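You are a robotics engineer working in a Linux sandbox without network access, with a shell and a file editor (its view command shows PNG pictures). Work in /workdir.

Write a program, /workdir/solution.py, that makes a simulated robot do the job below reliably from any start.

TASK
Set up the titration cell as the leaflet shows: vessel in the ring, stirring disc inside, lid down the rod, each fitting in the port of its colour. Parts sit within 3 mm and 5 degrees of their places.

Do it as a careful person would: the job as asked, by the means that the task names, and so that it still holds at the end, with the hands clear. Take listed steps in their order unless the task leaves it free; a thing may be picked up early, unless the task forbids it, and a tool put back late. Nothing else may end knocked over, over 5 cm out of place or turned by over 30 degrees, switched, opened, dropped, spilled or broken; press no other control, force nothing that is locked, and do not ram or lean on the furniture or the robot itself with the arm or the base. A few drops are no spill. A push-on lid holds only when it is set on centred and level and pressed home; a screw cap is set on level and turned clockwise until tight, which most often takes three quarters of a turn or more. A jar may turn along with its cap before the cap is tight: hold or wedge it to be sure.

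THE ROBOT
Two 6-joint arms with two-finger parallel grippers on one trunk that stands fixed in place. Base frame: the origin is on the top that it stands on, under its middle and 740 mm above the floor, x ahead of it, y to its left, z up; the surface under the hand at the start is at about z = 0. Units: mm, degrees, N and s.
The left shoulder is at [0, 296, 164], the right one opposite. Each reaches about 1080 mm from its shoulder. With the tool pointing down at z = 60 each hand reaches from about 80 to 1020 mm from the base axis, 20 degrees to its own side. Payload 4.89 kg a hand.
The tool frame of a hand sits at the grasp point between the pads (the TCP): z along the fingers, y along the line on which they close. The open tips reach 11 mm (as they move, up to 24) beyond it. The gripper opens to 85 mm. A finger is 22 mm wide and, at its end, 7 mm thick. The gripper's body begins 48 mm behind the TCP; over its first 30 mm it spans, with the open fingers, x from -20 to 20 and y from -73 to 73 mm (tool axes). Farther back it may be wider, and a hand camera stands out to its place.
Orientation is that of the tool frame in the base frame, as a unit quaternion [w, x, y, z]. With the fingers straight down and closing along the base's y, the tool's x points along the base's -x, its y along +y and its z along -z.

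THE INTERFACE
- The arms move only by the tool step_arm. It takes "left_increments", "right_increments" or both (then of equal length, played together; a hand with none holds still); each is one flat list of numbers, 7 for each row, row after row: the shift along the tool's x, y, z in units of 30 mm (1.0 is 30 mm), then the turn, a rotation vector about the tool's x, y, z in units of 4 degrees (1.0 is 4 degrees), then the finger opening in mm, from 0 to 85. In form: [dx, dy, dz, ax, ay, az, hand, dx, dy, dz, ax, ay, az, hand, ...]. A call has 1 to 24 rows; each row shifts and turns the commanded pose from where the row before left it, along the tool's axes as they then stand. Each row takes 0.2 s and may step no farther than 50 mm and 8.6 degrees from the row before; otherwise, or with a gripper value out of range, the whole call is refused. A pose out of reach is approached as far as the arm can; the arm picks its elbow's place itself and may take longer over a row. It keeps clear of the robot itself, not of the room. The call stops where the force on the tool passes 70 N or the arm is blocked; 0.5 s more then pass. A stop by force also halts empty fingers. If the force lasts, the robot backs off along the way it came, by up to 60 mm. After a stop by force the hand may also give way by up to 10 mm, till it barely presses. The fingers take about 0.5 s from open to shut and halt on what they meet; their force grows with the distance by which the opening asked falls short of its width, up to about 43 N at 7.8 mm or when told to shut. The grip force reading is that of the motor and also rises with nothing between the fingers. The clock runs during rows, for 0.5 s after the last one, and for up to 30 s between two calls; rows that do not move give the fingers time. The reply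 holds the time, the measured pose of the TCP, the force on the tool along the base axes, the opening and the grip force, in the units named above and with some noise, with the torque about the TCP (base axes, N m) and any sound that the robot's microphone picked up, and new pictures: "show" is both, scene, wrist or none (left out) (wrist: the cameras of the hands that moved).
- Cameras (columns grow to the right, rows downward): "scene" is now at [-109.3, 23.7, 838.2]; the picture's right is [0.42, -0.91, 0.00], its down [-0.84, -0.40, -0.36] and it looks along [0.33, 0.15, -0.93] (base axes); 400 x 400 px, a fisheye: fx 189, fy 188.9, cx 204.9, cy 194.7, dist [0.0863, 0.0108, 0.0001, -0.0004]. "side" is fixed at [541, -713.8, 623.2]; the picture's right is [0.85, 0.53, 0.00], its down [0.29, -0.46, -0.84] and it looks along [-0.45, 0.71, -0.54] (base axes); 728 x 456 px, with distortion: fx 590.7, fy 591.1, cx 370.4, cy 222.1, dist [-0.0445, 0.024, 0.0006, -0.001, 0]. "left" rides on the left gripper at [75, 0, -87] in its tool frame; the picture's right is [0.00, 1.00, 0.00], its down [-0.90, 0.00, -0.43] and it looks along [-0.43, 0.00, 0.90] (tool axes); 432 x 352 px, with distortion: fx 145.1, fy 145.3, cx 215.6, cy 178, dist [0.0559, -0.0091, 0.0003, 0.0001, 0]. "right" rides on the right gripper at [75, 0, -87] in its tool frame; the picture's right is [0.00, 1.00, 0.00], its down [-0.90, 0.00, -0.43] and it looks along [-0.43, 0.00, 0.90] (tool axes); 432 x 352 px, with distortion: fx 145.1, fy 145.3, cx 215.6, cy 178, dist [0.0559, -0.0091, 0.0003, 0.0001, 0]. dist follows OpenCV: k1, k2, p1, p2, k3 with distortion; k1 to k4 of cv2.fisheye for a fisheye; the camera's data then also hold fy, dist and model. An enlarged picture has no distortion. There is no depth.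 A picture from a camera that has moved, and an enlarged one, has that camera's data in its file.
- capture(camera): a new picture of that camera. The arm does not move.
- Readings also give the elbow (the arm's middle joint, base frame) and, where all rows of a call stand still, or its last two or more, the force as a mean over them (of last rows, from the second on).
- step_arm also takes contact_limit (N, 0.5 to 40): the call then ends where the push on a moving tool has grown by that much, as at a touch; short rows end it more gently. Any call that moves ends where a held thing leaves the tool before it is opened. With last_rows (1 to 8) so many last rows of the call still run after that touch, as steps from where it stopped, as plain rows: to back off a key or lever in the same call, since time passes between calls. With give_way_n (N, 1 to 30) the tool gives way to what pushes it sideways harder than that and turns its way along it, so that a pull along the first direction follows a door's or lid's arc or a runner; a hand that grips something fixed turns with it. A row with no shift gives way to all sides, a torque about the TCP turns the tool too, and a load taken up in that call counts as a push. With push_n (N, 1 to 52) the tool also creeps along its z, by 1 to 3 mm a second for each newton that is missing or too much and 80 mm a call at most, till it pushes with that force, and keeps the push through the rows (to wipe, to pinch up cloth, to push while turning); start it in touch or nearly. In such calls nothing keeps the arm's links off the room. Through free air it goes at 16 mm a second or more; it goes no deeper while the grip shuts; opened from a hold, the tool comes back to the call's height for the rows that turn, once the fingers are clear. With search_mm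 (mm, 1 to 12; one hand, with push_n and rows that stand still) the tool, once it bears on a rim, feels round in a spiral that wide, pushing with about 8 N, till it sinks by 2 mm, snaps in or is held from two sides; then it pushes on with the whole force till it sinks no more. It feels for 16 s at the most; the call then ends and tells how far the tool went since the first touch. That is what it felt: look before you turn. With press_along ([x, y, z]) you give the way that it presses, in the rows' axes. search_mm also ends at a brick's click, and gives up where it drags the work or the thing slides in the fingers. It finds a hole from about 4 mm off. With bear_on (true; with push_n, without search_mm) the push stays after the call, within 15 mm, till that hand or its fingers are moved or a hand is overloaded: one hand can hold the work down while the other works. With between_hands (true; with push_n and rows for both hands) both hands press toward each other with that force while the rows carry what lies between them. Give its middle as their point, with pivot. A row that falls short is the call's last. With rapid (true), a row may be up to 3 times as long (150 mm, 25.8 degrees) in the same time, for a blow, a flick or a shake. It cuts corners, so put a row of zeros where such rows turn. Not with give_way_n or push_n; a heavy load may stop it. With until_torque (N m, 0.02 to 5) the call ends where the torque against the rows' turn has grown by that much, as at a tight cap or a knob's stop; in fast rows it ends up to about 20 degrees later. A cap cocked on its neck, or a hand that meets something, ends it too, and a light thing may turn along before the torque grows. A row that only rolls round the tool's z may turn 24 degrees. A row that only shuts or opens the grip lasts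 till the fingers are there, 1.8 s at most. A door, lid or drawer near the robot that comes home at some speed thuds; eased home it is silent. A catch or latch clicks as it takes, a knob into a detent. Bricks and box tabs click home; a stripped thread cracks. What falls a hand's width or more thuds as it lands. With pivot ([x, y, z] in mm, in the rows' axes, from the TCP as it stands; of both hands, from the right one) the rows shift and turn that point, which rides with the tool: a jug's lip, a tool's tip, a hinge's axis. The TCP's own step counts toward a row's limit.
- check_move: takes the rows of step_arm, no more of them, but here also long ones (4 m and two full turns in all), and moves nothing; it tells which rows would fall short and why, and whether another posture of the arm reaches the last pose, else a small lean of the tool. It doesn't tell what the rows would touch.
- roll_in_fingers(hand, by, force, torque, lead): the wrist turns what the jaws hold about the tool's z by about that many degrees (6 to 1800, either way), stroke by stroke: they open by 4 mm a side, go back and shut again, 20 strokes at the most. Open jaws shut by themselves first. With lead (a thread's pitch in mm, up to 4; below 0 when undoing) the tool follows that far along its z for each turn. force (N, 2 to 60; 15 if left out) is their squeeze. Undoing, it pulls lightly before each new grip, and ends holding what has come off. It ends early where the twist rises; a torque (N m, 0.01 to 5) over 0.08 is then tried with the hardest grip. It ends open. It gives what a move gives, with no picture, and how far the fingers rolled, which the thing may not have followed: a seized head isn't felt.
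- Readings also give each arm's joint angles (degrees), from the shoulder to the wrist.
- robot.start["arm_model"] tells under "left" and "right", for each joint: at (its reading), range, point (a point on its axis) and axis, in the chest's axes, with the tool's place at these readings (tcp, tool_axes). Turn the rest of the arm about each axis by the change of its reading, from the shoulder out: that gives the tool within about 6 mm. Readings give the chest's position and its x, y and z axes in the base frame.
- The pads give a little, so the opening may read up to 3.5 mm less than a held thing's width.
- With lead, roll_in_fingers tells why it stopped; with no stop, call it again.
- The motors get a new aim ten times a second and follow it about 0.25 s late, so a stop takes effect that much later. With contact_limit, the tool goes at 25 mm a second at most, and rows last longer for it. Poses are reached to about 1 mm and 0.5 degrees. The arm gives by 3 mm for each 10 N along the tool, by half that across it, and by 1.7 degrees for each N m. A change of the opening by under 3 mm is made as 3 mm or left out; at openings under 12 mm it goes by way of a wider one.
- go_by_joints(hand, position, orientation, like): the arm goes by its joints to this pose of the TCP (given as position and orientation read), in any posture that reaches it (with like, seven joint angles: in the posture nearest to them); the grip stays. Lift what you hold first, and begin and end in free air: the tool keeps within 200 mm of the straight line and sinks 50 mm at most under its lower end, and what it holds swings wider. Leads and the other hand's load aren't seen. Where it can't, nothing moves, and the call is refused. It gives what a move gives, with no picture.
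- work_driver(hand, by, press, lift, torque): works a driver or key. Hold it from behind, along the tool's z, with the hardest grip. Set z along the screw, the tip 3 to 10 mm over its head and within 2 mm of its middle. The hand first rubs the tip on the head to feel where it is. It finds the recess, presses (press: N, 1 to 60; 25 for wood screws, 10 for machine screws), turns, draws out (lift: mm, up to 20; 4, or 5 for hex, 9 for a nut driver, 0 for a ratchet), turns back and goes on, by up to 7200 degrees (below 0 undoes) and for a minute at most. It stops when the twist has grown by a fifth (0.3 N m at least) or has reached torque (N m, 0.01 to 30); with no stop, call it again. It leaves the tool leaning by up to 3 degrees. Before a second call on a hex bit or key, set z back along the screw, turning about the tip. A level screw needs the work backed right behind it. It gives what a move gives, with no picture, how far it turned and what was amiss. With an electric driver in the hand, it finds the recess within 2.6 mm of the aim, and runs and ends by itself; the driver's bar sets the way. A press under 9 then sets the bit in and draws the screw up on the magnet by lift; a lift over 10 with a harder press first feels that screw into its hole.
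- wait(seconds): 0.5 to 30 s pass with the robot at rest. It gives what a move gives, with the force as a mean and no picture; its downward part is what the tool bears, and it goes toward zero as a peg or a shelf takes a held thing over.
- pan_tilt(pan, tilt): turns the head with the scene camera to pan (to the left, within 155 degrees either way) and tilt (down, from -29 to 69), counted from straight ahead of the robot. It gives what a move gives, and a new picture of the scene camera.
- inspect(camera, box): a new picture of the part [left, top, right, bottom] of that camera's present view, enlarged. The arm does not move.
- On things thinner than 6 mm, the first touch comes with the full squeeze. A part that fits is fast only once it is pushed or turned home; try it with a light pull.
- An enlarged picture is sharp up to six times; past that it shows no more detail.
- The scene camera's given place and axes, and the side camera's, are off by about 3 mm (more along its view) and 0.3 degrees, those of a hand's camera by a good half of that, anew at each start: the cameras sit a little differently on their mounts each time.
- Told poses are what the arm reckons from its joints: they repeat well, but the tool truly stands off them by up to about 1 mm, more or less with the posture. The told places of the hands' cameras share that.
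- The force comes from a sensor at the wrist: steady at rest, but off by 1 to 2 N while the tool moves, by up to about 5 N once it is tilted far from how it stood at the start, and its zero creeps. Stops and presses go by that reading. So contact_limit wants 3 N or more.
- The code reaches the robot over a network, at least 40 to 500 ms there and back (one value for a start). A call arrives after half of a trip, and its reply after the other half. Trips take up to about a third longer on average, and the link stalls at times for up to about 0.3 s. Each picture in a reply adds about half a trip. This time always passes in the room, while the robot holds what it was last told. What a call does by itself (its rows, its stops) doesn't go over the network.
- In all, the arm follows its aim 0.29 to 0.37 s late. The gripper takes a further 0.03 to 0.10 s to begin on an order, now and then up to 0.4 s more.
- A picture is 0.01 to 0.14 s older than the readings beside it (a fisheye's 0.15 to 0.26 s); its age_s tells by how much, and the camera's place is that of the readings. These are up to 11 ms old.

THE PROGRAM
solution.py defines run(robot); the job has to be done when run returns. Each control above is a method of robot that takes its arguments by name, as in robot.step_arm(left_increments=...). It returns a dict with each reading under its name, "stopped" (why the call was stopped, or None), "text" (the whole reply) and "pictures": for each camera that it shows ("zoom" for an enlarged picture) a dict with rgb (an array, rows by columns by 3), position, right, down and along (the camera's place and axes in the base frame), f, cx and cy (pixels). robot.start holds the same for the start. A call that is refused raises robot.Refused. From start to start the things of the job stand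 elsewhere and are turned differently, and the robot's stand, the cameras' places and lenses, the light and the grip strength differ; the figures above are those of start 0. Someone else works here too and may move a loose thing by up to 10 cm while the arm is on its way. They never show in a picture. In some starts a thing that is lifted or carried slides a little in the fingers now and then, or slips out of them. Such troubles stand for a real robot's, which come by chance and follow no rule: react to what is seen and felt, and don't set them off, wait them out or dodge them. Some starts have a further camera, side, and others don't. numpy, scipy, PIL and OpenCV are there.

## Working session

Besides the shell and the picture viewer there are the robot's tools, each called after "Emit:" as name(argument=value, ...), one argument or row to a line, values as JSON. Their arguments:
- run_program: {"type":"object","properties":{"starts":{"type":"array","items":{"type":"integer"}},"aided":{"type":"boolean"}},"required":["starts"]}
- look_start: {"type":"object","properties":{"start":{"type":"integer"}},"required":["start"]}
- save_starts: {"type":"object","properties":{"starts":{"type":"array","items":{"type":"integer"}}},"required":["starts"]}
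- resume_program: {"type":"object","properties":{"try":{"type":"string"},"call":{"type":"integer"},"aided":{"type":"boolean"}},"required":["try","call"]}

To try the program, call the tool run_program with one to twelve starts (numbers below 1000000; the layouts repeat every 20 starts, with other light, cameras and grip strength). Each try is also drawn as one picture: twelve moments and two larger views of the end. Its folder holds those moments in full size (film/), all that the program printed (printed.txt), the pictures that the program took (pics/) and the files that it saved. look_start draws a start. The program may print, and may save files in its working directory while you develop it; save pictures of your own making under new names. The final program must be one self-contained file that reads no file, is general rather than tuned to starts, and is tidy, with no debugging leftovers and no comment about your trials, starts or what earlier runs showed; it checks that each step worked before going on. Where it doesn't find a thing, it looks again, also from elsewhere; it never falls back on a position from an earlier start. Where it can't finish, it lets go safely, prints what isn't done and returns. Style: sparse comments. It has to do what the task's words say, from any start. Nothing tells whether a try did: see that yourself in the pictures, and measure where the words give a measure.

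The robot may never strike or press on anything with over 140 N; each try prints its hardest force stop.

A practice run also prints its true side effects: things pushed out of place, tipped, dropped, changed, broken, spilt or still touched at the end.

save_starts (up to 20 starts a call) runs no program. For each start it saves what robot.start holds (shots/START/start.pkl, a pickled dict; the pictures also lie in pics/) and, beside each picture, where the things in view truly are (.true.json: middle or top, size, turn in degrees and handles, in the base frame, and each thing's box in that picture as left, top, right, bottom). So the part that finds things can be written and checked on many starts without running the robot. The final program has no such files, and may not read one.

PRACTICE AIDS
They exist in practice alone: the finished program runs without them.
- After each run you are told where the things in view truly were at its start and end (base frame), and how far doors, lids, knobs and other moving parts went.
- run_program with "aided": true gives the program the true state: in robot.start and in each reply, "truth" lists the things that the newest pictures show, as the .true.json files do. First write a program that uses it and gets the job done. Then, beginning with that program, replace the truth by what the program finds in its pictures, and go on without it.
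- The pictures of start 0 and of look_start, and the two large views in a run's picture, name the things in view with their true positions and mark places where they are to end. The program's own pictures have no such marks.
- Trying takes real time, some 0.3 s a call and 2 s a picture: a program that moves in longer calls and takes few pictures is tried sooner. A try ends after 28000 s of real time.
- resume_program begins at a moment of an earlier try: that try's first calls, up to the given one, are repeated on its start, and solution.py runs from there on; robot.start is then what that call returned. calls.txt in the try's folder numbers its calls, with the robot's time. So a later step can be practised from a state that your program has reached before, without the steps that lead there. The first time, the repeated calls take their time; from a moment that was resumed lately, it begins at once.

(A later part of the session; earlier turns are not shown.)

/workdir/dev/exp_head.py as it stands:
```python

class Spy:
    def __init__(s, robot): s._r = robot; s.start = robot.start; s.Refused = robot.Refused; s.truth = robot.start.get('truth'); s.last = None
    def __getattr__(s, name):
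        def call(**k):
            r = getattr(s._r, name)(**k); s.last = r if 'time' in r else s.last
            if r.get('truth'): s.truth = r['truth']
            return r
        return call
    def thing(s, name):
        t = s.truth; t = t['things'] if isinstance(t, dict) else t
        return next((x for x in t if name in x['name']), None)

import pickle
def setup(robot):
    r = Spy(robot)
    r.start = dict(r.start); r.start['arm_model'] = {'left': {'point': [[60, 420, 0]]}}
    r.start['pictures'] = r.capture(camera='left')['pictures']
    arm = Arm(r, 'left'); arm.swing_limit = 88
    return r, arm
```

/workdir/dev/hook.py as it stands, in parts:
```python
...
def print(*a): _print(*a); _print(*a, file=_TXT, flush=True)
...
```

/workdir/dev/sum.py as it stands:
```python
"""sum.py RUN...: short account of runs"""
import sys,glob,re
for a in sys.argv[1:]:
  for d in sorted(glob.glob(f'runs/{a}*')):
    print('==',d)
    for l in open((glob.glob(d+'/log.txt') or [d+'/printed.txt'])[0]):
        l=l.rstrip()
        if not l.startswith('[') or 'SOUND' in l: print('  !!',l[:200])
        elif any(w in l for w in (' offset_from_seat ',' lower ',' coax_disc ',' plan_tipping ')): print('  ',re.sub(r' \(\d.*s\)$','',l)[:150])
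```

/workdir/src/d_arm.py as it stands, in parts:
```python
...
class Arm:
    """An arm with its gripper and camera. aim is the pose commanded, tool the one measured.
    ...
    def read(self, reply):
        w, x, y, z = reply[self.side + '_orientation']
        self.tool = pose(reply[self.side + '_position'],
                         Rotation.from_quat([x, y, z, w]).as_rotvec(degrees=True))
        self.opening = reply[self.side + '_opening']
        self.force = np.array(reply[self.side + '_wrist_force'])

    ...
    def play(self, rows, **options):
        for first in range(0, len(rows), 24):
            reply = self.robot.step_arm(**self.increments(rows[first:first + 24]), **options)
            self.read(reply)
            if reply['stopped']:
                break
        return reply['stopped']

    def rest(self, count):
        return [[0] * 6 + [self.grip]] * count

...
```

Emit:
run_program(
  starts=[60,61,63,69,71,74],
)

```text
start 60: the program ran to its end; ended at 631 s after 340 calls; force stops 0; side effects: none; picture: runs/044_start60/film.png
truly, at the start (base frame, mm): titration stand middle [287.0, -49.0, 80.0], turned -96.0 degrees; titration vessel middle [302.0, 262.0, 48.0], turned -74.0 degrees; stirring disc middle [234.0, 328.0, 11.0], turned 167.0 degrees; cell lid middle [272.0, 139.0, 22.0], turned 152.0 degrees; septum plug middle [275.0, -266.0, 76.0], turned -76.0 degrees; dosing tip middle [254.0, -185.0, 61.0], turned -76.0 degrees; platinum electrode middle [285.0, -307.0, 69.0], turned -76.0 degrees; drying tube middle [264.0, -226.0, 102.0], turned -76.0 degrees; titration cell leaflet middle [546.0, 41.0, 133.0], turned -89.0 degrees; lens wipe box middle [590.0, -510.0, 35.0], turned -97.0 degrees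; fitting holder middle [265.0, -247.0, 37.0], turned -76.0 degrees; cell parts holder middle [246.0, 212.0, 4.0], turned -98.0 degrees
truly, at the end (base frame, mm): titration stand middle [287.0, -49.0, 80.0], turned -96.0 degrees; titration vessel middle [272.0, -48.0, 86.0], turned -125.0 degrees; stirring disc middle [264.0, -53.0, 55.0], turned 84.0 degrees; cell lid middle [294.0, -51.0, 133.0], turned -95.0 degrees; septum plug middle [261.0, -35.0, 140.0], turned 9.0 degrees; dosing tip middle [259.0, -60.0, 125.0], turned -65.0 degrees; platinum electrode middle [286.0, -37.0, 133.0], turned -64.0 degrees; drying tube middle [284.0, -62.0, 166.0], turned -1.0 degrees; lens wipe box middle [590.0, -510.0, 35.0], turned -97.0 degrees
The cell is set up.
views 99 cpu 37

start 61: the program ran to its end; ended at 476 s after 301 calls; force stops 0; side effects: none; picture: runs/044_start61/film.png
truly, at the start (base frame, mm): titration stand middle [323.0, -80.0, 80.0], turned 44.0 degrees; titration vessel middle [375.0, 277.0, 46.0], turned 40.0 degrees; stirring disc middle [299.0, 222.0, 13.0], turned -88.0 degrees; cell lid middle [329.0, 117.0, 22.0], turned 52.0 degrees; septum plug middle [302.0, -312.0, 76.0], turned -88.0 degrees; dosing tip middle [298.0, -228.0, 61.0], turned -88.0 degrees; platinum electrode middle [304.0, -354.0, 69.0], turned -88.0 degrees; drying tube middle [300.0, -270.0, 102.0], turned -88.0 degrees; titration cell leaflet middle [550.0, -23.0, 133.0], turned -94.0 degrees; lens wipe box middle [640.0, -560.0, 35.0], turned -97.0 degrees; fitting holder middle [297.0, -291.0, 37.0], turned -88.0 degrees; cell parts holder middle [339.0, 163.0, 4.0], turned -88.0 degrees
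truly, at the end (base frame, mm): titration stand middle [323.0, -80.0, 80.0], turned 44.0 degrees; titration vessel middle [333.0, -91.0, 86.0], turned -20.0 degrees; stirring disc middle [332.0, -93.0, 55.0], turned -125.0 degrees; cell lid middle [318.0, -76.0, 133.0], turned 43.0 degrees; septum plug middle [332.0, -109.0, 140.0], turned 0.0 degrees; dosing tip middle [351.0, -92.0, 125.0], turned -105.0 degrees; platinum electrode middle [315.0, -91.0, 133.0], turned -105.0 degrees; drying tube middle [333.0, -74.0, 166.0], turned -43.0 degrees
The cell is set up.
views 91 cpu 32

start 63: the program ran to its end; ended at 480 s after 304 calls; force stops 0; side effects: none; picture: runs/044_start63/film.png
truly, at the start (base frame, mm): titration stand middle [353.0, -49.0, 80.0], turned -113.0 degrees; titration vessel middle [376.0, 301.0, 46.0], turned -47.0 degrees; stirring disc middle [283.0, 251.0, 13.0], turned -92.0 degrees; cell lid middle [325.0, 118.0, 22.0], turned -80.0 degrees; septum plug middle [311.0, -348.0, 76.0], turned -115.0 degrees; dosing tip middle [347.0, -272.0, 61.0], turned -115.0 degrees; platinum electrode middle [293.0, -386.0, 69.0], turned -115.0 degrees; drying tube middle [329.0, -310.0, 102.0], turned -115.0 degrees; titration cell leaflet middle [590.0, -25.0, 133.0], turned -94.0 degrees; lens wipe box middle [640.0, -560.0, 35.0], turned -97.0 degrees; fitting holder middle [317.0, -327.0, 37.0], turned -115.0 degrees; cell parts holder middle [320.0, 190.0, 4.0], turned -92.0 degrees
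truly, at the end (base frame, mm): titration stand middle [353.0, -49.0, 80.0], turned -113.0 degrees; titration vessel middle [340.0, -44.0, 86.0], turned -100.0 degrees; stirring disc middle [341.0, -44.0, 55.0], turned -111.0 degrees; cell lid middle [360.0, -53.0, 133.0], turned -113.0 degrees; septum plug middle [333.0, -28.0, 140.0], turned -125.0 degrees; dosing tip middle [323.0, -51.0, 125.0], turned -94.0 degrees; platinum electrode middle [356.0, -37.0, 133.0], turned -92.0 degrees; drying tube middle [347.0, -61.0, 166.0], turned -36.0 degrees
The cell is set up.
views 91 cpu 30

start 69: the program ran to its end; ended at 540 s after 303 calls; force stops 0; side effects: none; picture: runs/044_start69/film.png
truly, at the start (base frame, mm): titration stand middle [318.0, -26.0, 80.0], turned 105.0 degrees; titration vessel middle [224.0, 282.0, 48.0], turned 107.0 degrees; stirring disc middle [315.0, 264.0, 13.0], turned 12.0 degrees; cell lid middle [246.0, 150.0, 18.0], turned -105.0 degrees; septum plug middle [234.0, -249.0, 76.0], turned -90.0 degrees; dosing tip middle [235.0, -165.0, 61.0], turned -90.0 degrees; platinum electrode middle [234.0, -291.0, 69.0], turned -90.0 degrees; drying tube middle [234.0, -207.0, 102.0], turned -90.0 degrees; titration cell leaflet middle [532.0, 36.0, 133.0], turned -86.0 degrees; lens wipe box middle [590.0, -510.0, 35.0], turned -97.0 degrees
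truly, at the end (base frame, mm): titration stand middle [318.0, -26.0, 80.0], turned 105.0 degrees; titration vessel middle [331.0, -22.0, 86.0], turned 91.0 degrees; stirring disc middle [332.0, -24.0, 55.0], turned 10.0 degrees; cell lid middle [311.0, -28.0, 133.0], turned 105.0 degrees; septum plug middle [347.0, -31.0, 140.0], turned -115.0 degrees; dosing tip middle [341.0, -7.0, 125.0], turned -45.0 degrees; platinum electrode middle [323.0, -37.0, 133.0], turned -77.0 degrees; drying tube middle [317.0, -13.0, 166.0], turned -15.0 degrees; lens wipe box middle [590.0, -510.0, 35.0], turned -97.0 degrees
The cell is set up.
views 91 cpu 32

start 71: the program ran to its end; ended at 650 s after 361 calls; force stops 0; side effects: none; picture: runs/044_start71/film.png
truly, at the start (base frame, mm): titration stand middle [225.0, -16.0, 80.0], turned 146.0 degrees; titration vessel middle [263.0, 278.0, 48.0], turned 78.0 degrees; stirring disc middle [188.0, 327.0, 10.0], turned 23.0 degrees; cell lid middle [188.0, 151.0, 22.0], turned -66.0 degrees; septum plug middle [207.0, -311.0, 76.0], turned -93.0 degrees; dosing tip middle [212.0, -227.0, 61.0], turned -93.0 degrees; platinum electrode middle [205.0, -353.0, 69.0], turned -93.0 degrees; drying tube middle [210.0, -269.0, 102.0], turned -93.0 degrees; lens wipe box middle [540.0, -510.0, 35.0], turned -97.0 degrees; titration cell leaflet middle [455.0, 0.0, 133.0], turned -97.0 degrees; fitting holder middle [205.0, -290.0, 37.0], turned -93.0 degrees
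truly, at the end (base frame, mm): titration stand middle [225.0, -16.0, 80.0], turned 146.0 degrees; titration vessel middle [233.0, -5.0, 86.0], turned -2.0 degrees; stirring disc middle [233.0, -5.0, 55.0], turned -24.0 degrees; cell lid middle [221.0, -22.0, 133.0], turned 146.0 degrees; septum plug middle [251.0, -1.0, 140.0], turned -127.0 degrees; dosing tip middle [231.0, 13.0, 125.0], turned 173.0 degrees; platinum electrode middle [237.0, -22.0, 133.0], turned -23.0 degrees; drying tube middle [216.0, -8.0, 166.0], turned -128.0 degrees; lens wipe box middle [540.0, -510.0, 35.0], turned -97.0 degrees
stirring disc: the fingers did not close on it
The cell is set up.
views 106 cpu 42

start 74: the program ran to its end; ended at 502 s after 337 calls; force stops 0; side effects: none; picture: runs/044_start74/film.png
truly, at the start (base frame, mm): titration stand middle [185.0, -19.0, 80.0], turned -172.0 degrees; titration vessel middle [268.0, 330.0, 48.0], turned 120.0 degrees; stirring disc middle [195.0, 288.0, 13.0], turned 50.0 degrees; cell lid middle [251.0, 161.0, 22.0], turned -106.0 degrees; septum plug middle [222.0, -263.0, 76.0], turned -101.0 degrees; dosing tip middle [238.0, -180.0, 61.0], turned -101.0 degrees; platinum electrode middle [213.0, -304.0, 69.0], turned -101.0 degrees; drying tube middle [230.0, -221.0, 102.0], turned -101.0 degrees; lens wipe box middle [540.0, -510.0, 35.0], turned -97.0 degrees; titration cell leaflet middle [456.0, 64.0, 133.0], turned -84.0 degrees; fitting holder middle [222.0, -241.0, 37.0], turned -101.0 degrees
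truly, at the end (base frame, mm): titration stand middle [185.0, -19.0, 80.0], turned -172.0 degrees; titration vessel middle [183.0, -5.0, 86.0], turned 54.0 degrees; stirring disc middle [183.0, -5.0, 55.0], turned 44.0 degrees; cell lid middle [186.0, -27.0, 133.0], turned -172.0 degrees; septum plug middle [194.0, 9.0, 140.0], turned -108.0 degrees; dosing tip middle [169.0, 5.0, 125.0], turned -138.0 degrees; platinum electrode middle [197.0, -16.0, 133.0], turned -4.0 degrees; drying tube middle [173.0, -19.0, 166.0], turned -109.0 degrees; lens wipe box middle [540.0, -510.0, 35.0], turned -97.0 degrees
The cell is set up.
views 99 cpu 38
```

```bash
cd /workdir && python dev/sum.py 044 | grep -E "==|disc|!!|vessel"; sed -n '/lower stirring disc/,$p' runs/044_start60/log.txt | cut -c1-190 | head -70
```

```text
== runs/044_start60
   [ 55   100] lower vessel left -0.0 xy [-0.2  0.2] F [-0.1, -0.2, 0.4]
   [ 62   109] offset_from_seat vessel [-0.3 -0.6 -0.4  0.   0.1  0. ] g0.82 #38
   [ 95   177] offset_from_seat stirring disc None g0.05 #123
   [122   229] lower stirring disc left -0.2 xy [0.3 0.2] F [-0.2, 0.4, -0.1]
   [130   240] offset_from_seat stirring disc [ 0.   0.6  0.5 -0.  -0.  -0. ] g0.92 #214
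  !! The cell is set up.
  !! views 99 cpu 37
== runs/044_start61
   [ 55    94] lower vessel left -0.5 xy [-0.   0.1] F [-0.1, -1.0, 0.7]
   [ 62   103] offset_from_seat vessel [ 0.5  0.5  0.   0.1 -0.  -0. ] g0.68 #38
   [ 89   152] lower stirring disc left 0.1 xy [0.6 0.1] F [0.1, -1.4, 0.2]
   [ 97   161] offset_from_seat stirring disc [-1.7 -0.6  0.2 -0.   0.  -0. ] g0.91 #129
  !! The cell is set up.
  !! views 91 cpu 32
== runs/044_start63
   [ 55    92] lower vessel left -0.5 xy [-0.3 -0.6] F [1.1, -0.6, 0.7]
   [ 62   100] offset_from_seat vessel [ 0.2 -0.1 -0.  -0.1  0.1  0. ] g0.77 #38
   [ 89   147] lower stirring disc left 0.3 xy [0.3 0.3] F [0.5, -0.5, 1.1]
   [ 97   156] offset_from_seat stirring disc [-0.6  0.7  0.4  0.   0.  -0. ] g0.86 #129
  !! The cell is set up.
  !! views 91 cpu 30
== runs/044_start69
   [ 55   103] lower vessel left 0.2 xy [-0.5  0.7] F [1.3, -0.3, 1.2]
   [ 62   113] offset_from_seat vessel [ 0.5  0.1 -0.1  0.1 -0.1 -0. ] g0.87 #38
   [ 89   166] lower stirring disc left -0.1 xy [-0.1 -0.1] F [0.9, -0.2, 0.5]
   [ 97   177] offset_from_seat stirring disc [-1.1 -0.3 -0.5 -0.   0.   0. ] g0.85 #129
  !! The cell is set up.
  !! views 91 cpu 32
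== runs/044_start71
   [ 55   103] lower vessel left -0.2 xy [ 0.8 -0.1] F [-0.2, 0.0, 0.2]
   [ 62   113] offset_from_seat vessel [-0.5 -0.6  0.1 -0.1 -0.   0. ] g0.82 #38
  !! stirring disc: the fingers did not close on it
   [119   227] offset_from_seat stirring disc None g0.14 #202
   [146   280] lower stirring disc left 0.3 xy [ 0.7 -0. ] F [0.4, 0.5, 0.2]
   [154   291] offset_from_seat stirring disc [-0.3  0.1 -0.   0.   0.   0. ] g0.89 #293
  !! The cell is set up.
  !! views 106 cpu 42
== runs/044_start74
   [ 56    88] lower vessel left -0.6 xy [-0.   0.2] F [0.1, -0.7, 0.0]
   [ 63    95] offset_from_seat vessel [ 0.1 -1.  -0.4 -0.   0.1 -0. ] g0.84 #38
   [ 96   153] offset_from_seat stirring disc None g0.10 #123
   [123   198] lower stirring disc left 0.4 xy [ 0.7 -0.3] F [-0.2, -0.3, -0.3]
   [131   207] offset_from_seat stirring disc [-0.1  0.1  0.2  0.  -0.  -0. ] g0.86 #214
  !! The cell is set up.
  !! views 99 cpu 38
[122   229] lower stirring disc left -0.2 xy [0.3 0.2] F [-0.2, 0.4, -0.1] (0.0s)
[123   231] release 25.5 -> 25.2 (0.0s)
[130   240]   fit#206 find_cell v[37, 38] g0.86 at [272.5 -47.4   0. ] tilt 0.0 hd -95.6 moved [-0.1  0.6  0. ]
[130   240] offset_from_seat stirring disc [ 0.   0.6  0.5 -0.  -0.  -0. ] g0.92 #214 (0.5s)
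[134   246]   fit#215 locate v[39, 40] g0.90 at [251.2  99.9  26.4] tilt 0.2 hd 151.8 moved [ 0.7 -0.  -0.7]
[134   246] locate lid [251.2  99.9  26.5   0.    0.  151.8] g0.90 #215 (0.3s)
[135   246] plan_grasp lid tray 467 bite 17.0 tool [251.2  99.9  39.2] tilt 0 lean 0 roll 100 swing -38/88 (0.6s)
[138   257]   fit#216 pick v[41] g0.91 at [251.4  99.9  27.1] tilt 0.1 hd 151.7 moved [0.3 0.  0.7]
[138   257]   fit#217 pick v[39, 40, 41] g0.90 at [251.3  99.9  27.2] tilt 0.0 hd 151.8 moved [0.1 0.  0.7]
[141   265] take lid opening 24.1 held [ -0.6   0.   12.8 127.5 127.1   0.2] (0.0s)
[145   270]   fit#218 sight_load v[42] g0.70 at [251.5 100.  194. ] tilt 0.1 hd 151.8 moved [ 0.1  0.  -0.1 -0.   0.1  0. ]
[145   270]   fit#219 sight_load v[42] g0.75 at [251.5 100.  194.1] tilt 0.2 hd 152.5 moved [ 0.1 -0.   0.   0.   0.2  0.7]
[145   270]   fit#220 sight_load v[42] g0.77 at [252.1 101.1 192.6] tilt 0.4 hd 152.5 moved [ 1.4 -0.  -1.5  0.  -0.4  0.7]
[150   281]   fit#221 find_cell v[43, 44] g0.88 at [272.9 -47.4   0. ] tilt 0.0 hd -95.8 moved [ 0.4  0.1 -0. ]
[154   286]   fit#222 sight_load v[45] g0.70 at [338.4 -54.2 179.2] tilt 0.2 hd -95.8 moved [ 0.3 -0.   0.   0.   0.  -0. ]
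[154   286]   fit#223 sight_load v[45] g0.70 at [338.6 -54.3 179.3] tilt 0.2 hd -96.4 moved [ 0.2 -0.   0.2 -0.   0.  -0.6]
[154   286]   fit#224 sight_load v[45] g0.73 at [337.5 -54.1 178. ] tilt 0.3 hd -96.4 moved [ 1.3 -0.  -1.1 -0.  -0.4 -0.6]
[158   295] play stopped in row 5 (left hand): TOUCH {'contact_limit': 4} at [339.7 -54.7 150.6] F [-0.6, 0.3, 0.3] (0.0s)
[158   295] lower lid left -0.2 xy [ 0.5 -0.6] F [-0.6, 0.3, 0.3] (0.0s)
[159   296] release 32 -> 31.8 (0.0s)
[165   304]   fit#225 find_cell v[47, 48] g0.89 at [272.9 -47.5   0. ] tilt 0.0 hd -95.7 moved [ 0.  -0.1 -0. ]
[165   304] offset_from_seat lid [ 0.2  0.4 -0.1 -0.2  0.2 -0.7] g0.89 #227 (0.5s)
[176   331] calibrate right [-0.73, -0.43, 0.55, 0.32, 0.06, -0.09] cell [273.  -46.7  -0.   -0.    0.  -96.3] (0.4s)
[184   342] scan septum plug False [ 273.2 -265.9   74. ] g0.88 [261.8  -1.8  75.8] g0.12 (0.3s)
[184   342] scan dosing tip False [ 252.2 -184.4   74. ] g0.82 [ 123.1 -356.4   73.8] g0.12 (0.5s)
[184   342] scan platinum electrode False [ 284.  -306.8   73.6] g0.85 (0.3s)
[184   342] scan drying tube False [ 262.7 -225.2   74.4] g0.82 (0.5s)
[188   349]   fit#251 locate v[57, 58] g0.94 at [ 273.6 -265.5   74.6] tilt 0.9 hd 0.0 moved [0.5 0.4 0.6]
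[188   349] locate septum plug [ 273.8 -265.5   74.6    0.     0.     0. ] g0.94 #251 (2.2s)
[189   349] plan_grasp septum plug tray 417 bite 13.0 tool [ 273.8 -265.5  101.5] tilt 0 lean 0 roll 51 swing -6/88 (0.9s)
[192   356]   fit#252 pick v[59] g0.94 at [ 274.3 -265.6   74.9] tilt 0.7 hd 0.0 moved [ 0.6 -0.3  0.3]
[192   356]   fit#253 pick v[57, 58, 59] g0.92 at [ 273.9 -265.5   75.5] tilt 0.0 hd -0.0 moved [ 0.1 -0.1  0.9]
[195   364] take septum plug opening 16.1 held [  -0.3    0.    26.6  -68.9 -166.3   -0.5] (0.0s)
[199   369]   fit#254 sight_load v[60] g0.87 at [ 274.5 -265.4  187. ] tilt 0.0 hd 0.0 moved [ 0.2 -0.  -0.4  0.  -0.   0. ]
[199   369]   fit#255 sight_load v[60] g0.88 at [ 274.6 -265.5  186.8] tilt 0.0 hd 0.0 moved [ 0.3 -0.  -0.6  0.  -0.   0. ]
[199   369]   fit#256 sight_load v[60] g0.86 at [ 275.  -265.9  185.8] tilt 0.3 hd -0.0 moved [ 1.  -0.  -1.6  0.   0.3 -0. ]
[203   375]   fit#257 find_cell v[61, 62] g0.88 at [272.8 -47.1   0. ] tilt 0.0 hd -96.4 moved [-0.3 -0.3  0. ]
[207   380]   fit#258 sight_load v[63] g0.81 at [261.9 -32.8 159.1] tilt 0.2 hd 83.6 moved [ 0.6  0.  -0.1  0.  -0.1  0. ]
[207   380]   fit#259 sight_load v[63] g0.80 at [261.8 -32.9 159.3] tilt 0.2 hd 83.6 moved [ 0.4  0.   0.1  0.  -0.3  0. ]
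[207   380]   fit#260 sight_load v[63] g0.81 at [262.5 -32.3 157.8] tilt 0.6 hd 83.6 moved [ 1.5  0.  -1.4  0.   0.3  0. ]
[208   380]   fit#261 insert v[64] g0.90 at [273.3 -46.9   0. ] tilt 0.0 hd -96.3 moved [ 0.5  0.2 -0. ]
[208   380]   fit#262 insert v[64] g0.90 at [273.3 -46.9   0. ] tilt 0.0 hd -96.3 moved [ 0.5  0.2 -0. ]
[210   385] play stopped in row 10 (right hand): the force on the tool changed by as mu {'contact_limit': 14} at [261.6 -33.1 174. ] F [-0.6, 0.2, -0.1] (0.0s)
[212   388] lower septum plug left 7.0 xy [-0.3  0.6] F [-0.8, 0.2, 4.2] (0.0s)
[215   409] play stopped in row 4 (right hand): the force on the tool changed by as muc {'contact_limit': 4} at [259.3 -36.6 169.7] F [2.6, 2.2, 1.1] (0.0s)
[215   409] lower septum plug left 5.1 xy [-0.1 -0.1] F [2.6, 2.2, 1.1] (0.0s)
[216   410] release 24 -> 24.5 (0.0s)
[221   417]   fit#263 find_cell v[65, 66] g0.83 at [272.1 -48.5   0. ] tilt 0.0 hd -94.3 moved [-1.1 -1.6  0. ]
[221   417] offset_from_seat septum plug [-0.  -0.1  4.7 -1.6 -0.9 -0. ] g0.93 #265 (0.3s)
[224   423] play stopped in row 7 (right hand): the force on the tool changed by as muc {'contact_limit': 5} at [260.1 -34.5 183.9] F [-0.4, 0.9, 1.4] (0.0s)
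[232   434]   fit#266 find_cell v[67, 68] g0.84 at [272.9 -48.    0. ] tilt 0.0 hd -94.7 moved [0.8 0.5 0. ]
[232   434] offset_from_seat septum plug [ 0.   0.2  0.5 -0.5 -0.4 -0. ] g0.93 #268 (0.3s)
[236   439]   fit#269 locate v[69, 70] g0.87 at [ 252.8 -184.7   74.1] tilt 0.7 hd -0.0 moved [ 0.7 -0.3  0.1]
[236   439] locate dosing tip [ 253.  -184.6   74.1    0.     0.     0. ] g0.87 #269 (0.1s)
[237   439] plan_grasp dosing tip tray 318 bite 17.5 tool [ 253.  -184.6  110.1] tilt 0 lean 0 roll -50 swing -25/88 (1.8s)
[240   447]   fit#270 pick v[71] g0.93 at [ 253.5 -185.2   75.1] tilt 0.2 hd 0.0 moved [ 0.5 -0.6  1. ]
[240   447]   fit#271 pick v[69, 70, 71] g0.87 at [ 253.5 -184.6   74. ] tilt 0.0 hd -0.0 moved [ 0.5  0.  -0.1]
[243   455] take dosing tip opening 14.0 held [  -0.2    0.    36.2  109.9 -142.4   -0. ] (0.0s)
[247   460]   fit#272 sight_load v[72] g0.79 at [ 253.2 -185.2  231.6] tilt 0.4 hd 0.0 moved [-0.5 -0.   0.2 -0.   0.4  0. ]
[247   460]   fit#273 sight_load v[72] g0.78 at [ 253.3 -185.1  231.5] tilt 0.6 hd 0.0 moved [-0.3 -0.   0.   0.   0.6  0. ]
[247   460]   fit#274 sight_load v[72] g0.80 at [ 253.  -185.9  232.8] tilt 0.1 hd 0.0 moved [-1.4 -0.   1.4 -0.   0.1  0. ]
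[251   466]   fit#275 find_cell v[73, 74] g0.88 at [272.9 -48.2   0. ] tilt 0.0 hd -94.7 moved [ 0.  -0.2  0. ]
[255   471]   fit#276 sight_load v[75] g0.76 at [259.6 -59.7 203.4] tilt 0.6 hd 10.1 moved [ 0.  -0.   0.2 -0.   0.3 -0. ]
[255   471]   fit#277 sight_load v[75] g0.78 at [259.6 -60.  204.1] tilt 1.3 hd 10.1 moved [ 0.  -0.   0.9 -0.   1.   0. ]
[255   471]   fit#278 sight_load v[75] g0.77 at [259.7 -59.  202.3] tilt 2.2 hd 10.1 moved [ 1.3 -0.  -1.  -0.   2.   0. ]
[256   471]   fit#279 insert v[76] g0.82 at [273.1 -47.7   0. ] tilt 0.0 hd -94.7 moved [ 0.1  0.5 -0. ]
[256   471]   fit#280 insert v[76] g0.82 at [273.1 -47.7   0. ] tilt 0.0 hd -94.7 moved [0.1 0.5 0. ]
[260   483] play stopped in row 4 (right hand): the force on the tool changed by as muc {'contact_limit': 4} at [259.6 -58.8 174.6] F [-0.4, 0.6, 1.3] (0.0s)
[260   483] lower dosing tip left 0.4 xy [0.1 0.6] F [-0.4, 0.6, 1.3] (0.0s)
[261   485] release 22 -> 22.4 (0.0s)
```

```bash
cd /workdir && sed -n '/lower dosing tip/,$p' runs/044_start60/log.txt | grep -v fit# | cut -c1-190; cat > solution.py <<'EOF'
def run(robot):
    r = robot.capture(camera='scene')
    t = r['truth']; t = t['things'] if isinstance(t, dict) else t
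    print([(x['name'], x['centre'], x['tilt']) for x in t if 'disc' in x['name'] or 'stand' in x['name']])
EOF
```

```text
[260   483] lower dosing tip left 0.4 xy [0.1 0.6] F [-0.4, 0.6, 1.3] (0.0s)
[261   485] release 22 -> 22.4 (0.0s)
[267   492] offset_from_seat dosing tip [-0.1  0.   0.   0.6  0.4  0. ] g0.90 #283 (0.3s)
[271   499] locate platinum electrode [ 284.7 -306.3   73.8    0.     0.     0. ] g0.92 #284 (0.1s)
[272   499] plan_grasp platinum electrode tray 476 bite 18.5 tool [ 284.7 -306.3  121.8] tilt 0 lean 0 roll -5 swing 5/88 (0.6s)
[278   513] take platinum electrode opening 14.3 held [   1.1    0.    47.8   -0.4 -179.8    0. ] (0.0s)
[295   543] play stopped in row 4 (right hand): the force on the tool changed by as muc {'contact_limit': 4} at [287.5 -36.1 186.4] F [-0.7, 0.4, 1.7] (0.0s)
[295   543] lower platinum electrode left 0.6 xy [0.3 0.1] F [-0.7, 0.4, 1.7] (0.0s)
[296   545] release 23 -> 23.1 (0.0s)
[302   552] offset_from_seat platinum electrode [-0.2  0.1  0.1 -0.2 -0.   0. ] g0.86 #298 (0.3s)
[306   557] locate drying tube [ 263.6 -225.    74.1    0.     0.     0. ] g0.82 #299 (0.1s)
[307   557] plan_grasp drying tube tray 325 bite 22.0 tool [ 263.6 -225.   144.1] tilt 0 lean 0 roll 1 swing -16/88 (1.4s)
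[313   572] take drying tube opening 16.8 held [  0.3   0.   69.4 -23.2 178.5   0.2] (0.0s)
[328   594] play stopped in row 9 (right hand): the force on the tool changed by as muc {'contact_limit': 14} at [284.7 -60.5 221.6] F [-0.8, 0.5, 0.1] (0.0s)
[328   594] lower drying tube left 14.2 xy [-0.1  0.4] F [-0.8, 0.5, 0.1] (0.0s)
[331   616] play stopped in row 3 (right hand): the force on the tool changed by as muc {'contact_limit': 4} at [284.3 -59.7 207.4] F [-0.4, 0.5, 2.0] (0.0s)
[331   616] lower drying tube left -0.0 xy [ 0.2 -0.1] F [-0.4, 0.5, 2.0] (0.0s)
[332   617] release 25 -> 25.2 (0.0s)
[338   625] offset_from_seat drying tube [ 0.1 -0.3  0.9  0.  -0.1 -0. ] g0.89 #313 (0.4s)
The cell is set up.
views 99 cpu 37
```

Emit:
resume_program(
  try="044_start60",
  call=212,
  aided=true,
)

```text
start 60: the program ran to its end; ended at 389 s after 1 calls; force stops 0; side effects: tc plug is still touched; picture: runs/045_start60/film.png
truly, at the start (base frame, mm): titration stand middle [287.0, -49.0, 80.0], turned -96.0 degrees; titration vessel middle [302.0, 262.0, 48.0], turned -74.0 degrees; stirring disc middle [234.0, 328.0, 11.0], turned 167.0 degrees; cell lid middle [272.0, 139.0, 22.0], turned 152.0 degrees; septum plug middle [275.0, -266.0, 76.0], turned -76.0 degrees; dosing tip middle [254.0, -185.0, 61.0], turned -76.0 degrees; platinum electrode middle [285.0, -307.0, 69.0], turned -76.0 degrees; drying tube middle [264.0, -226.0, 102.0], turned -76.0 degrees; titration cell leaflet middle [546.0, 41.0, 133.0], turned -89.0 degrees; lens wipe box middle [590.0, -510.0, 35.0], turned -97.0 degrees; fitting holder middle [265.0, -247.0, 37.0], turned -76.0 degrees; cell parts holder middle [246.0, 212.0, 4.0], turned -98.0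 degrees
truly, at the end (base frame, mm): titration stand middle [287.0, -49.0, 80.0], turned -95.0 degrees; titration vessel middle [273.0, -47.0, 86.0], turned -128.0 degrees; stirring disc middle [264.0, -51.0, 55.0], turned 81.0 degrees; cell lid middle [294.0, -49.0, 133.0], turned -97.0 degrees; septum plug middle [262.0, -32.0, 145.0], turned 8.0 degrees; dosing tip middle [254.0, -185.0, 61.0], turned -76.0 degrees; platinum electrode middle [285.0, -307.0, 69.0], turned -76.0 degrees; drying tube middle [264.0, -226.0, 102.0], turned -76.0 degrees; fitting holder middle [265.0, -247.0, 37.0], turned -76.0 degrees; cell parts holder middle [246.0, 212.0, 4.0], turned -98.0 degrees; titration cell leaflet middle [546.0, 41.0, 133.0], turned -89.0 degrees
[('titration stand', [287.0, -49.0, 80.0], 0), ('stirring disc', [264.0, -51.0, 55.0], 180)]
```

Emit:
resume_program(
  try="044_start60",
  call=216,
  aided=true,
)

```text
start 60: the program ran to its end; ended at 411 s after 1 calls; force stops 0; side effects: none; picture: runs/046_start60/film.png
truly, at the start (base frame, mm): titration stand middle [287.0, -49.0, 80.0], turned -96.0 degrees; titration vessel middle [302.0, 262.0, 48.0], turned -74.0 degrees; stirring disc middle [234.0, 328.0, 11.0], turned 167.0 degrees; cell lid middle [272.0, 139.0, 22.0], turned 152.0 degrees; septum plug middle [275.0, -266.0, 76.0], turned -76.0 degrees; dosing tip middle [254.0, -185.0, 61.0], turned -76.0 degrees; platinum electrode middle [285.0, -307.0, 69.0], turned -76.0 degrees; drying tube middle [264.0, -226.0, 102.0], turned -76.0 degrees; titration cell leaflet middle [546.0, 41.0, 133.0], turned -89.0 degrees; lens wipe box middle [590.0, -510.0, 35.0], turned -97.0 degrees; fitting holder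 middle [265.0, -247.0, 37.0], turned -76.0 degrees; cell parts holder middle [246.0, 212.0, 4.0], turned -98.0 degrees
truly, at the end (base frame, mm): titration stand middle [287.0, -49.0, 80.0], turned -96.0 degrees; titration vessel middle [272.0, -48.0, 86.0], turned -126.0 degrees; stirring disc middle [264.0, -52.0, 55.0], turned 83.0 degrees; cell lid middle [294.0, -50.0, 133.0], turned -94.0 degrees; septum plug middle [261.0, -35.0, 144.0], turned 8.0 degrees; dosing tip middle [254.0, -185.0, 61.0], turned -76.0 degrees; platinum electrode middle [285.0, -307.0, 69.0], turned -76.0 degrees; drying tube middle [264.0, -226.0, 102.0], turned -76.0 degrees; fitting holder middle [265.0, -247.0, 37.0], turned -76.0 degrees; cell parts holder middle [246.0, 212.0, 4.0], turned -98.0 degrees; titration cell leaflet middle [546.0, 41.0, 133.0], turned -89.0 degrees
[('titration stand', [287.0, -49.0, 80.0], 0), ('stirring disc', [264.0, -52.0, 55.0], 180)]
```

Emit:
resume_program(
  try="044_start60",
  call=130,
  aided=true,
)

```text
start 60: the program ran to its end; ended at 241 s after 1 calls; force stops 0; side effects: none; picture: runs/047_start60/film.png
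truly, at the start (base frame, mm): titration stand middle [287.0, -49.0, 80.0], turned -96.0 degrees; titration vessel middle [302.0, 262.0, 48.0], turned -74.0 degrees; stirring disc middle [234.0, 328.0, 11.0], turned 167.0 degrees; cell lid middle [272.0, 139.0, 22.0], turned 152.0 degrees; septum plug middle [275.0, -266.0, 76.0], turned -76.0 degrees; dosing tip middle [254.0, -185.0, 61.0], turned -76.0 degrees; platinum electrode middle [285.0, -307.0, 69.0], turned -76.0 degrees; drying tube middle [264.0, -226.0, 102.0], turned -76.0 degrees; titration cell leaflet middle [546.0, 41.0, 133.0], turned -89.0 degrees; lens wipe box middle [590.0, -510.0, 35.0], turned -97.0 degrees; fitting holder middle [265.0, -247.0, 37.0], turned -76.0 degrees; cell parts holder middle [246.0, 212.0, 4.0], turned -98.0 degrees
truly, at the end (base frame, mm): titration stand middle [287.0, -49.0, 80.0], turned -96.0 degrees; titration vessel middle [273.0, -47.0, 86.0], turned -125.0 degrees; stirring disc middle [274.0, -48.0, 55.0], turned 66.0 degrees; cell lid middle [272.0, 139.0, 22.0], turned 152.0 degrees; septum plug middle [275.0, -266.0, 76.0], turned -76.0 degrees; dosing tip middle [254.0, -185.0, 61.0], turned -76.0 degrees; platinum electrode middle [285.0, -307.0, 69.0], turned -76.0 degrees; drying tube middle [264.0, -226.0, 102.0], turned -76.0 degrees; fitting holder middle [265.0, -247.0, 37.0], turned -76.0 degrees; titration cell leaflet middle [546.0, 41.0, 133.0], turned -89.0 degrees; cell parts holder middle [246.0, 212.0, 4.0], turned -98.0 degrees; lens wipe box middle [590.0, -510.0, 35.0], turned -97.0 degrees
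[('titration stand', [287.0, -49.0, 80.0], 0), ('stirring disc', [274.0, -48.0, 55.0], 180)]
```

Emit:
resume_program(
  try="044_start60",
  call=160,
  aided=true,
)

```text
start 60: the program ran to its end; ended at 299 s after 1 calls; force stops 0; side effects: none; picture: runs/048_start60/film.png
truly, at the start (base frame, mm): titration stand middle [287.0, -49.0, 80.0], turned -96.0 degrees; titration vessel middle [302.0, 262.0, 48.0], turned -74.0 degrees; stirring disc middle [234.0, 328.0, 11.0], turned 167.0 degrees; cell lid middle [272.0, 139.0, 22.0], turned 152.0 degrees; septum plug middle [275.0, -266.0, 76.0], turned -76.0 degrees; dosing tip middle [254.0, -185.0, 61.0], turned -76.0 degrees; platinum electrode middle [285.0, -307.0, 69.0], turned -76.0 degrees; drying tube middle [264.0, -226.0, 102.0], turned -76.0 degrees; titration cell leaflet middle [546.0, 41.0, 133.0], turned -89.0 degrees; lens wipe box middle [590.0, -510.0, 35.0], turned -97.0 degrees; fitting holder middle [265.0, -247.0, 37.0], turned -76.0 degrees; cell parts holder middle [246.0, 212.0, 4.0], turned -98.0 degrees
truly, at the end (base frame, mm): titration stand middle [287.0, -49.0, 80.0], turned -96.0 degrees; titration vessel middle [273.0, -47.0, 86.0], turned -125.0 degrees; stirring disc middle [274.0, -48.0, 55.0], turned 66.0 degrees; cell lid middle [295.0, -50.0, 133.0], turned -96.0 degrees; septum plug middle [275.0, -266.0, 76.0], turned -76.0 degrees; dosing tip middle [254.0, -185.0, 61.0], turned -76.0 degrees; platinum electrode middle [285.0, -307.0, 69.0], turned -76.0 degrees; drying tube middle [264.0, -226.0, 102.0], turned -76.0 degrees; titration cell leaflet middle [546.0, 41.0, 133.0], turned -89.0 degrees; fitting holder middle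 [265.0, -247.0, 37.0], turned -76.0 degrees; cell parts holder middle [246.0, 212.0, 4.0], turned -98.0 degrees; lens wipe box middle [590.0, -510.0, 35.0], turned -97.0 degrees
[('titration stand', [287.0, -49.0, 80.0], 0), ('stirring disc', [274.0, -48.0, 55.0], 180)]
```

Emit:
resume_program(
  try="044_start60",
  call=210,
  aided=true,
)

```text
start 60: the program ran to its end; ended at 386 s after 1 calls; force stops 0; side effects: tc plug is still touched; picture: runs/049_start60/film.png
truly, at the start (base frame, mm): titration stand middle [287.0, -49.0, 80.0], turned -96.0 degrees; titration vessel middle [302.0, 262.0, 48.0], turned -74.0 degrees; stirring disc middle [234.0, 328.0, 11.0], turned 167.0 degrees; cell lid middle [272.0, 139.0, 22.0], turned 152.0 degrees; septum plug middle [275.0, -266.0, 76.0], turned -76.0 degrees; dosing tip middle [254.0, -185.0, 61.0], turned -76.0 degrees; platinum electrode middle [285.0, -307.0, 69.0], turned -76.0 degrees; drying tube middle [264.0, -226.0, 102.0], turned -76.0 degrees; titration cell leaflet middle [546.0, 41.0, 133.0], turned -89.0 degrees; lens wipe box middle [590.0, -510.0, 35.0], turned -97.0 degrees; fitting holder middle [265.0, -247.0, 37.0], turned -76.0 degrees; cell parts holder middle [246.0, 212.0, 4.0], turned -98.0 degrees
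truly, at the end (base frame, mm): titration stand middle [287.0, -49.0, 80.0], turned -95.0 degrees; titration vessel middle [273.0, -47.0, 86.0], turned -128.0 degrees; stirring disc middle [264.0, -51.0, 55.0], turned 81.0 degrees; cell lid middle [294.0, -49.0, 133.0], turned -97.0 degrees; septum plug middle [262.0, -32.0, 148.0], turned 8.0 degrees; dosing tip middle [254.0, -185.0, 61.0], turned -76.0 degrees; platinum electrode middle [285.0, -307.0, 69.0], turned -76.0 degrees; drying tube middle [264.0, -226.0, 102.0], turned -76.0 degrees; fitting holder middle [265.0, -247.0, 37.0], turned -76.0 degrees; cell parts holder middle [246.0, 212.0, 4.0], turned -98.0 degrees; titration cell leaflet middle [546.0, 41.0, 133.0], turned -89.0 degrees
[('titration stand', [287.0, -49.0, 80.0], 0), ('stirring disc', [264.0, -51.0, 55.0], 180)]
```

Emit:
resume_program(
  try="044_start60",
  call=209,
  aided=true,
)

```text
start 60: the program ran to its end; ended at 383 s after 1 calls; force stops 0; side effects: tc plug is still touched; picture: runs/050_start60/film.png
truly, at the start (base frame, mm): titration stand middle [287.0, -49.0, 80.0], turned -96.0 degrees; titration vessel middle [302.0, 262.0, 48.0], turned -74.0 degrees; stirring disc middle [234.0, 328.0, 11.0], turned 167.0 degrees; cell lid middle [272.0, 139.0, 22.0], turned 152.0 degrees; septum plug middle [275.0, -266.0, 76.0], turned -76.0 degrees; dosing tip middle [254.0, -185.0, 61.0], turned -76.0 degrees; platinum electrode middle [285.0, -307.0, 69.0], turned -76.0 degrees; drying tube middle [264.0, -226.0, 102.0], turned -76.0 degrees; titration cell leaflet middle [546.0, 41.0, 133.0], turned -89.0 degrees; lens wipe box middle [590.0, -510.0, 35.0], turned -97.0 degrees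; fitting holder middle [265.0, -247.0, 37.0], turned -76.0 degrees; cell parts holder middle [246.0, 212.0, 4.0], turned -98.0 degrees
truly, at the end (base frame, mm): titration stand middle [287.0, -49.0, 80.0], turned -96.0 degrees; titration vessel middle [273.0, -47.0, 86.0], turned -125.0 degrees; stirring disc middle [274.0, -48.0, 55.0], turned 66.0 degrees; cell lid middle [295.0, -50.0, 133.0], turned -96.0 degrees; septum plug middle [262.0, -33.0, 160.0], turned 8.0 degrees; dosing tip middle [254.0, -185.0, 61.0], turned -76.0 degrees; platinum electrode middle [285.0, -307.0, 69.0], turned -76.0 degrees; drying tube middle [264.0, -226.0, 102.0], turned -76.0 degrees; fitting holder middle [265.0, -247.0, 37.0], turned -76.0 degrees; titration cell leaflet middle [546.0, 41.0, 133.0], turned -89.0 degrees; cell parts holder middle [246.0, 212.0, 4.0], turned -98.0 degrees
[('titration stand', [287.0, -49.0, 80.0], 0), ('stirring disc', [274.0, -48.0, 55.0], 180)]
```

```bash
cd /workdir && grep -h -A1 -B1 "lower septum plug" runs/044_*/log.txt runs/039_*/log.txt | grep -v fit# | cut -c1-200
```

```text
[210   385] play stopped in row 10 (right hand): the force on the tool changed by as mu {'contact_limit': 14} at [261.6 -33.1 174. ] F [-0.6, 0.2, -0.1] (0.0s)
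[212   388] lower septum plug left 7.0 xy [-0.3  0.6] F [-0.8, 0.2, 4.2] (0.0s)
[215   409] play stopped in row 4 (right hand): the force on the tool changed by as muc {'contact_limit': 4} at [259.3 -36.6 169.7] F [2.6, 2.2, 1.1] (0.0s)
[215   409] lower septum plug left 5.1 xy [-0.1 -0.1] F [2.6, 2.2, 1.1] (0.0s)
[216   410] release 24 -> 24.5 (0.0s)
--
[178   289] lower septum plug left -1.6 xy [0.2 0.5] F [-0.3, 0.4, -1.7] (0.0s)
[179   291] release 24 -> 24.9 (0.0s)
--
[176   277] play stopped in row 8 (right hand): the force on the tool changed by as muc {'contact_limit': 14} at [333.7 -25.6 177.4] F [-0.3, -0.6, 0.6] (0.0s)
[178   280] lower septum plug left 3.7 xy [0.1 0.6] F [0.3, -0.4, -1.0] (0.0s)
[179   281] release 24 -> 24.4 (0.0s)
--
[179   327] lower septum plug left -0.4 xy [0.8 0.4] F [0.8, -0.6, 4.8] (0.0s)
[180   329] release 24 -> 24.5 (0.0s)
--
[238   442] lower septum plug left 1.0 xy [-0.1  0.3] F [0.3, 0.9, 4.1] (0.0s)
[239   443] release 24 -> 24.3 (0.0s)
--
[213   327] lower septum plug left -0.4 xy [-0.7  0.1] F [-0.1, 0.0, 1.3] (0.0s)
[214   328] release 24 -> 24.3 (0.0s)
--
[177   265]       truth septum plug HAND [ 0.4  0.5 24.8] -115.0 2
[178   266] lower septum plug left 7.1 xy [0.6 0.6] F [0.5, 2.2, 3.0] (0.0s)
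[179   283]       truth stirring disc base [346. -63.  55.] 31.0 0
--
[181   286] play stopped in row 4 (right hand): the force on the tool changed by as muc {'contact_limit': 4} at [339.5 -78.9 169.1] F [-0.1, -0.2, 1.3] (0.0s)
[181   286] lower septum plug left 4.4 xy [ 0.6 -0.1] F [-0.1, -0.2, 1.3] (0.0s)
[182   287]       truth septum plug base [338. -79. 145.] -111.0 2
--
[176   312] play stopped in row 11 (right hand): the force on the tool changed by as mu {'contact_limit': 14} at [334.9 -24.8 173.2] F [-0.6, -0.8, 0.5] (0.0s)
[178   315] lower septum plug left 4.3 xy [0.4 1.1] F [-0.7, -1.0, 3.4] (0.0s)
[179   317]       truth septum plug base [334. -25. 144.] -125.0 0
--
[259   432] play stopped in row 11 (right hand): the force on the tool changed by as mu {'contact_limit': 14} at [346.5  74.3 172.6] F [-0.4, -0.4, 0.5] (0.0s)
[261   435] lower septum plug left 4.8 xy [0.9 0.7] F [-1.1, -1.3, 5.4] (0.0s)
[262   437]       truth septum plug base [346.  74. 145.] -103.0 0
--
[274   418] lower septum plug left -0.4 xy [0.8 0.4] F [-0.3, -0.9, 7.2] (0.0s)
[275   420]       truth septum plug base [417. 107. 140.] 33.0 0
```

```bash
cd /workdir && cat > dev/exp_plug.py <<'EOF'
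def run(robot):
    r = Spy(robot)
    r.start = dict(r.start); r.start['arm_model'] = {'right': {'point': [[60, -420, 0]]}}
    r.start['pictures'] = r.capture(camera='right')['pictures']
    arm = Arm(r, 'right'); arm.swing_limit = 88; arm.grip = 0.0
    def say(tag=''):
        r.capture(camera='scene') if False else None
        s = ' | '.join(f"{n[:4]} {[int(c) for c in t['centre']]} {t['yaw']:.0f}/{t['tilt']}" for n in ('disc', 'vessel', 'lid', 'stand', 'plug') for t in [r.thing(n)] if t)
        l = r.last
        print(tag, f"t{l['time']:.1f}", arm.tool[:3, 3].round(1), 'F', arm.force, s, [x for x in l['text'].split('\n') if 'sound' in x or 'heard' in x], (l.get('stopped') or '')[:40])
    arm.play(arm.rest(1)); say()
    EXPERIMENT(arm, say)
EOF
cat > dev/mk_plug.py <<'EOF'
import sys,glob
s=''.join(open(f).read() for f in sorted(glob.glob('src/*.py')))+open('dev/exp_head.py').read()+open('dev/exp_plug.py').read()+sys.stdin.read()
open('solution.py','w').write(s)
EOF
python dev/mk_plug.py <<'EOF'
def EXPERIMENT(arm, say):
    arm.play([[0,0,6/30,0,0,0,0]] + arm.rest(1)); say()
    for i in range(18):
        arm.play([[0,0,1/30,0,0,0,0]] + arm.rest(2)); say(i)
EOF
```

```text
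(no output)
```

Emit:
resume_program(
  try="044_start60",
  call=209,
  aided=true,
)

```text
start 60: the program ran to its end; ended at 414 s after 21 calls; force stops 0; side effects: tc plug is still touched; picture: runs/051_start60/film.png
truly, at the start (base frame, mm): titration stand middle [287.0, -49.0, 80.0], turned -96.0 degrees; titration vessel middle [302.0, 262.0, 48.0], turned -74.0 degrees; stirring disc middle [234.0, 328.0, 11.0], turned 167.0 degrees; cell lid middle [272.0, 139.0, 22.0], turned 152.0 degrees; septum plug middle [275.0, -266.0, 76.0], turned -76.0 degrees; dosing tip middle [254.0, -185.0, 61.0], turned -76.0 degrees; platinum electrode middle [285.0, -307.0, 69.0], turned -76.0 degrees; drying tube middle [264.0, -226.0, 102.0], turned -76.0 degrees; titration cell leaflet middle [546.0, 41.0, 133.0], turned -89.0 degrees; lens wipe box middle [590.0, -510.0, 35.0], turned -97.0 degrees; fitting holder middle [265.0, -247.0, 37.0], turned -76.0 degrees; cell parts holder middle [246.0, 212.0, 4.0], turned -98.0 degrees
truly, at the end (base frame, mm): titration stand middle [287.0, -49.0, 80.0], turned -96.0 degrees; titration vessel middle [273.0, -47.0, 86.0], turned -130.0 degrees; stirring disc middle [263.0, -51.0, 55.0], turned 77.0 degrees; cell lid middle [295.0, -49.0, 133.0], turned -98.0 degrees; septum plug middle [263.0, -32.0, 144.0], turned 8.0 degrees; dosing tip middle [254.0, -185.0, 61.0], turned -76.0 degrees; platinum electrode middle [285.0, -307.0, 69.0], turned -76.0 degrees; drying tube middle [264.0, -226.0, 102.0], turned -76.0 degrees; fitting holder middle [265.0, -247.0, 37.0], turned -76.0 degrees; cell parts holder middle [246.0, 212.0, 4.0], turned -98.0 degrees; titration cell leaflet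 middle [546.0, 41.0, 133.0], turned -89.0 degrees
51] 8/1 [] 
5 t394.8 [261.7 -33.  176.2] F [-2.1 -0.8  7.9] disc [263, -52, 55] 77/180 | vess [273, -48, 86] -129/0 | lid [295, -50, 133] -97/0 | stan [287, -49, 80] -95/0 | plug [263, -32, 150] 8/1 [] 
6 t396.4 [261.8 -32.9 176.2] F [-2.6 -1.2 11.2] disc [263, -52, 55] 77/180 | vess [273, -47, 86] -129/0 | lid [295, -49, 133] -97/0 | stan [287, -49, 80] -95/0 | plug [263, -32, 150] 8/1 [] 
7 t397.9 [261.8 -32.8 176.1] F [-2.9 -1.4 13.5] disc [263, -52, 55] 77/180 | vess [273, -47, 86] -129/0 | lid [295, -49, 133] -97/0 | stan [287, -49, 80] -95/0 | plug [263, -32, 150] 8/1 [] 
8 t399.5 [261.8 -32.7 176.1] F [-2.9 -1.4 13.5] disc [263, -52, 55] 77/180 | vess [273, -47, 86] -129/0 | lid [295, -49, 133] -97/0 | stan [287, -49, 80] -95/0 | plug [263, -32, 150] 8/1 [] 
9 t401.1 [262.2 -32.6 175.5] F [-3.2 -1.3 13.7] disc [263, -52, 55] 77/180 | vess [273, -47, 86] -129/0 | lid [295, -49, 133] -97/0 | stan [287, -49, 80] -95/0 | plug [263, -32, 149] 8/1 [] 
10 t402.7 [261.9 -32.7 173.7] F [-3.6 -1.3 13.6] disc [263, -52, 55] 77/180 | vess [273, -47, 86] -129/0 | lid [295, -49, 133] -97/0 | stan [287, -49, 80] -95/0 | plug [263, -32, 148] 8/1 [] 
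11 t404.3 [262.  -32.4 173.7] F [-4. -2. 16.] disc [263, -52, 55] 77/179 | vess [273, -47, 86] -129/1 | lid [295, -49, 133] -97/1 | stan [287, -49, 80] -95/0 | plug [263, -32, 148] 8/1 [] 
12 t405.8 [262.  -32.5 173.6] F [-4.2 -2.1 18.3] disc [263, -52, 55] 77/180 | vess [273, -47, 86] -129/0 | lid [295, -49, 133] -97/0 | stan [287, -49, 80] -95/0 | plug [263, -32, 148] 8/1 [] 
13 t407.4 [262.1 -32.7 173.2] F [-4.7 -1.2 20.1] disc [263, -52, 55] 77/180 | vess [273, -47, 86] -129/0 | lid [295, -49, 133] -97/0 | stan [287, -49, 80] -95/0 | plug [263, -32, 147] 8/1 [] 
14 t408.9 [261.7 -32.3 171.9] F [-3.  -2.6 19.6] disc [263, -51, 55] 77/179 | vess [273, -47, 86] -130/1 | lid [295, -49, 133] -98/1 | stan [287, -49, 80] -96/0 | plug [263, -32, 146] 8/1 [] 
15 t410.5 [261.9 -32.5 171.5] F [-4.6 -1.6 20. ] disc [263, -51, 55] 77/179 | vess [273, -47, 86] -130/1 | lid [295, -49, 133] -98/1 | stan [287, -49, 80] -96/0 | plug [263, -32, 146] 8/1 [] 
16 t412.1 [262.2 -32.7 171.4] F [-5.1 -1.7 22.9] disc [263, -52, 55] 77/180 | vess [273, -47, 86] -130/0 | lid [295, -49, 133] -97/1 | stan [287, -49, 80] -96/0 | plug [263, -32, 146] 8/1 [] 
17 t413.6 [262.3 -32.1 170.3] F [-4.8 -2.8 23. ] disc [263, -51, 55] 77/179 | vess [273, -47, 86] -130/1 | lid [295, -49, 133] -98/1 | stan [287, -49, 80] -96/0 | plug [263, -32, 144] 8/2 []
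```

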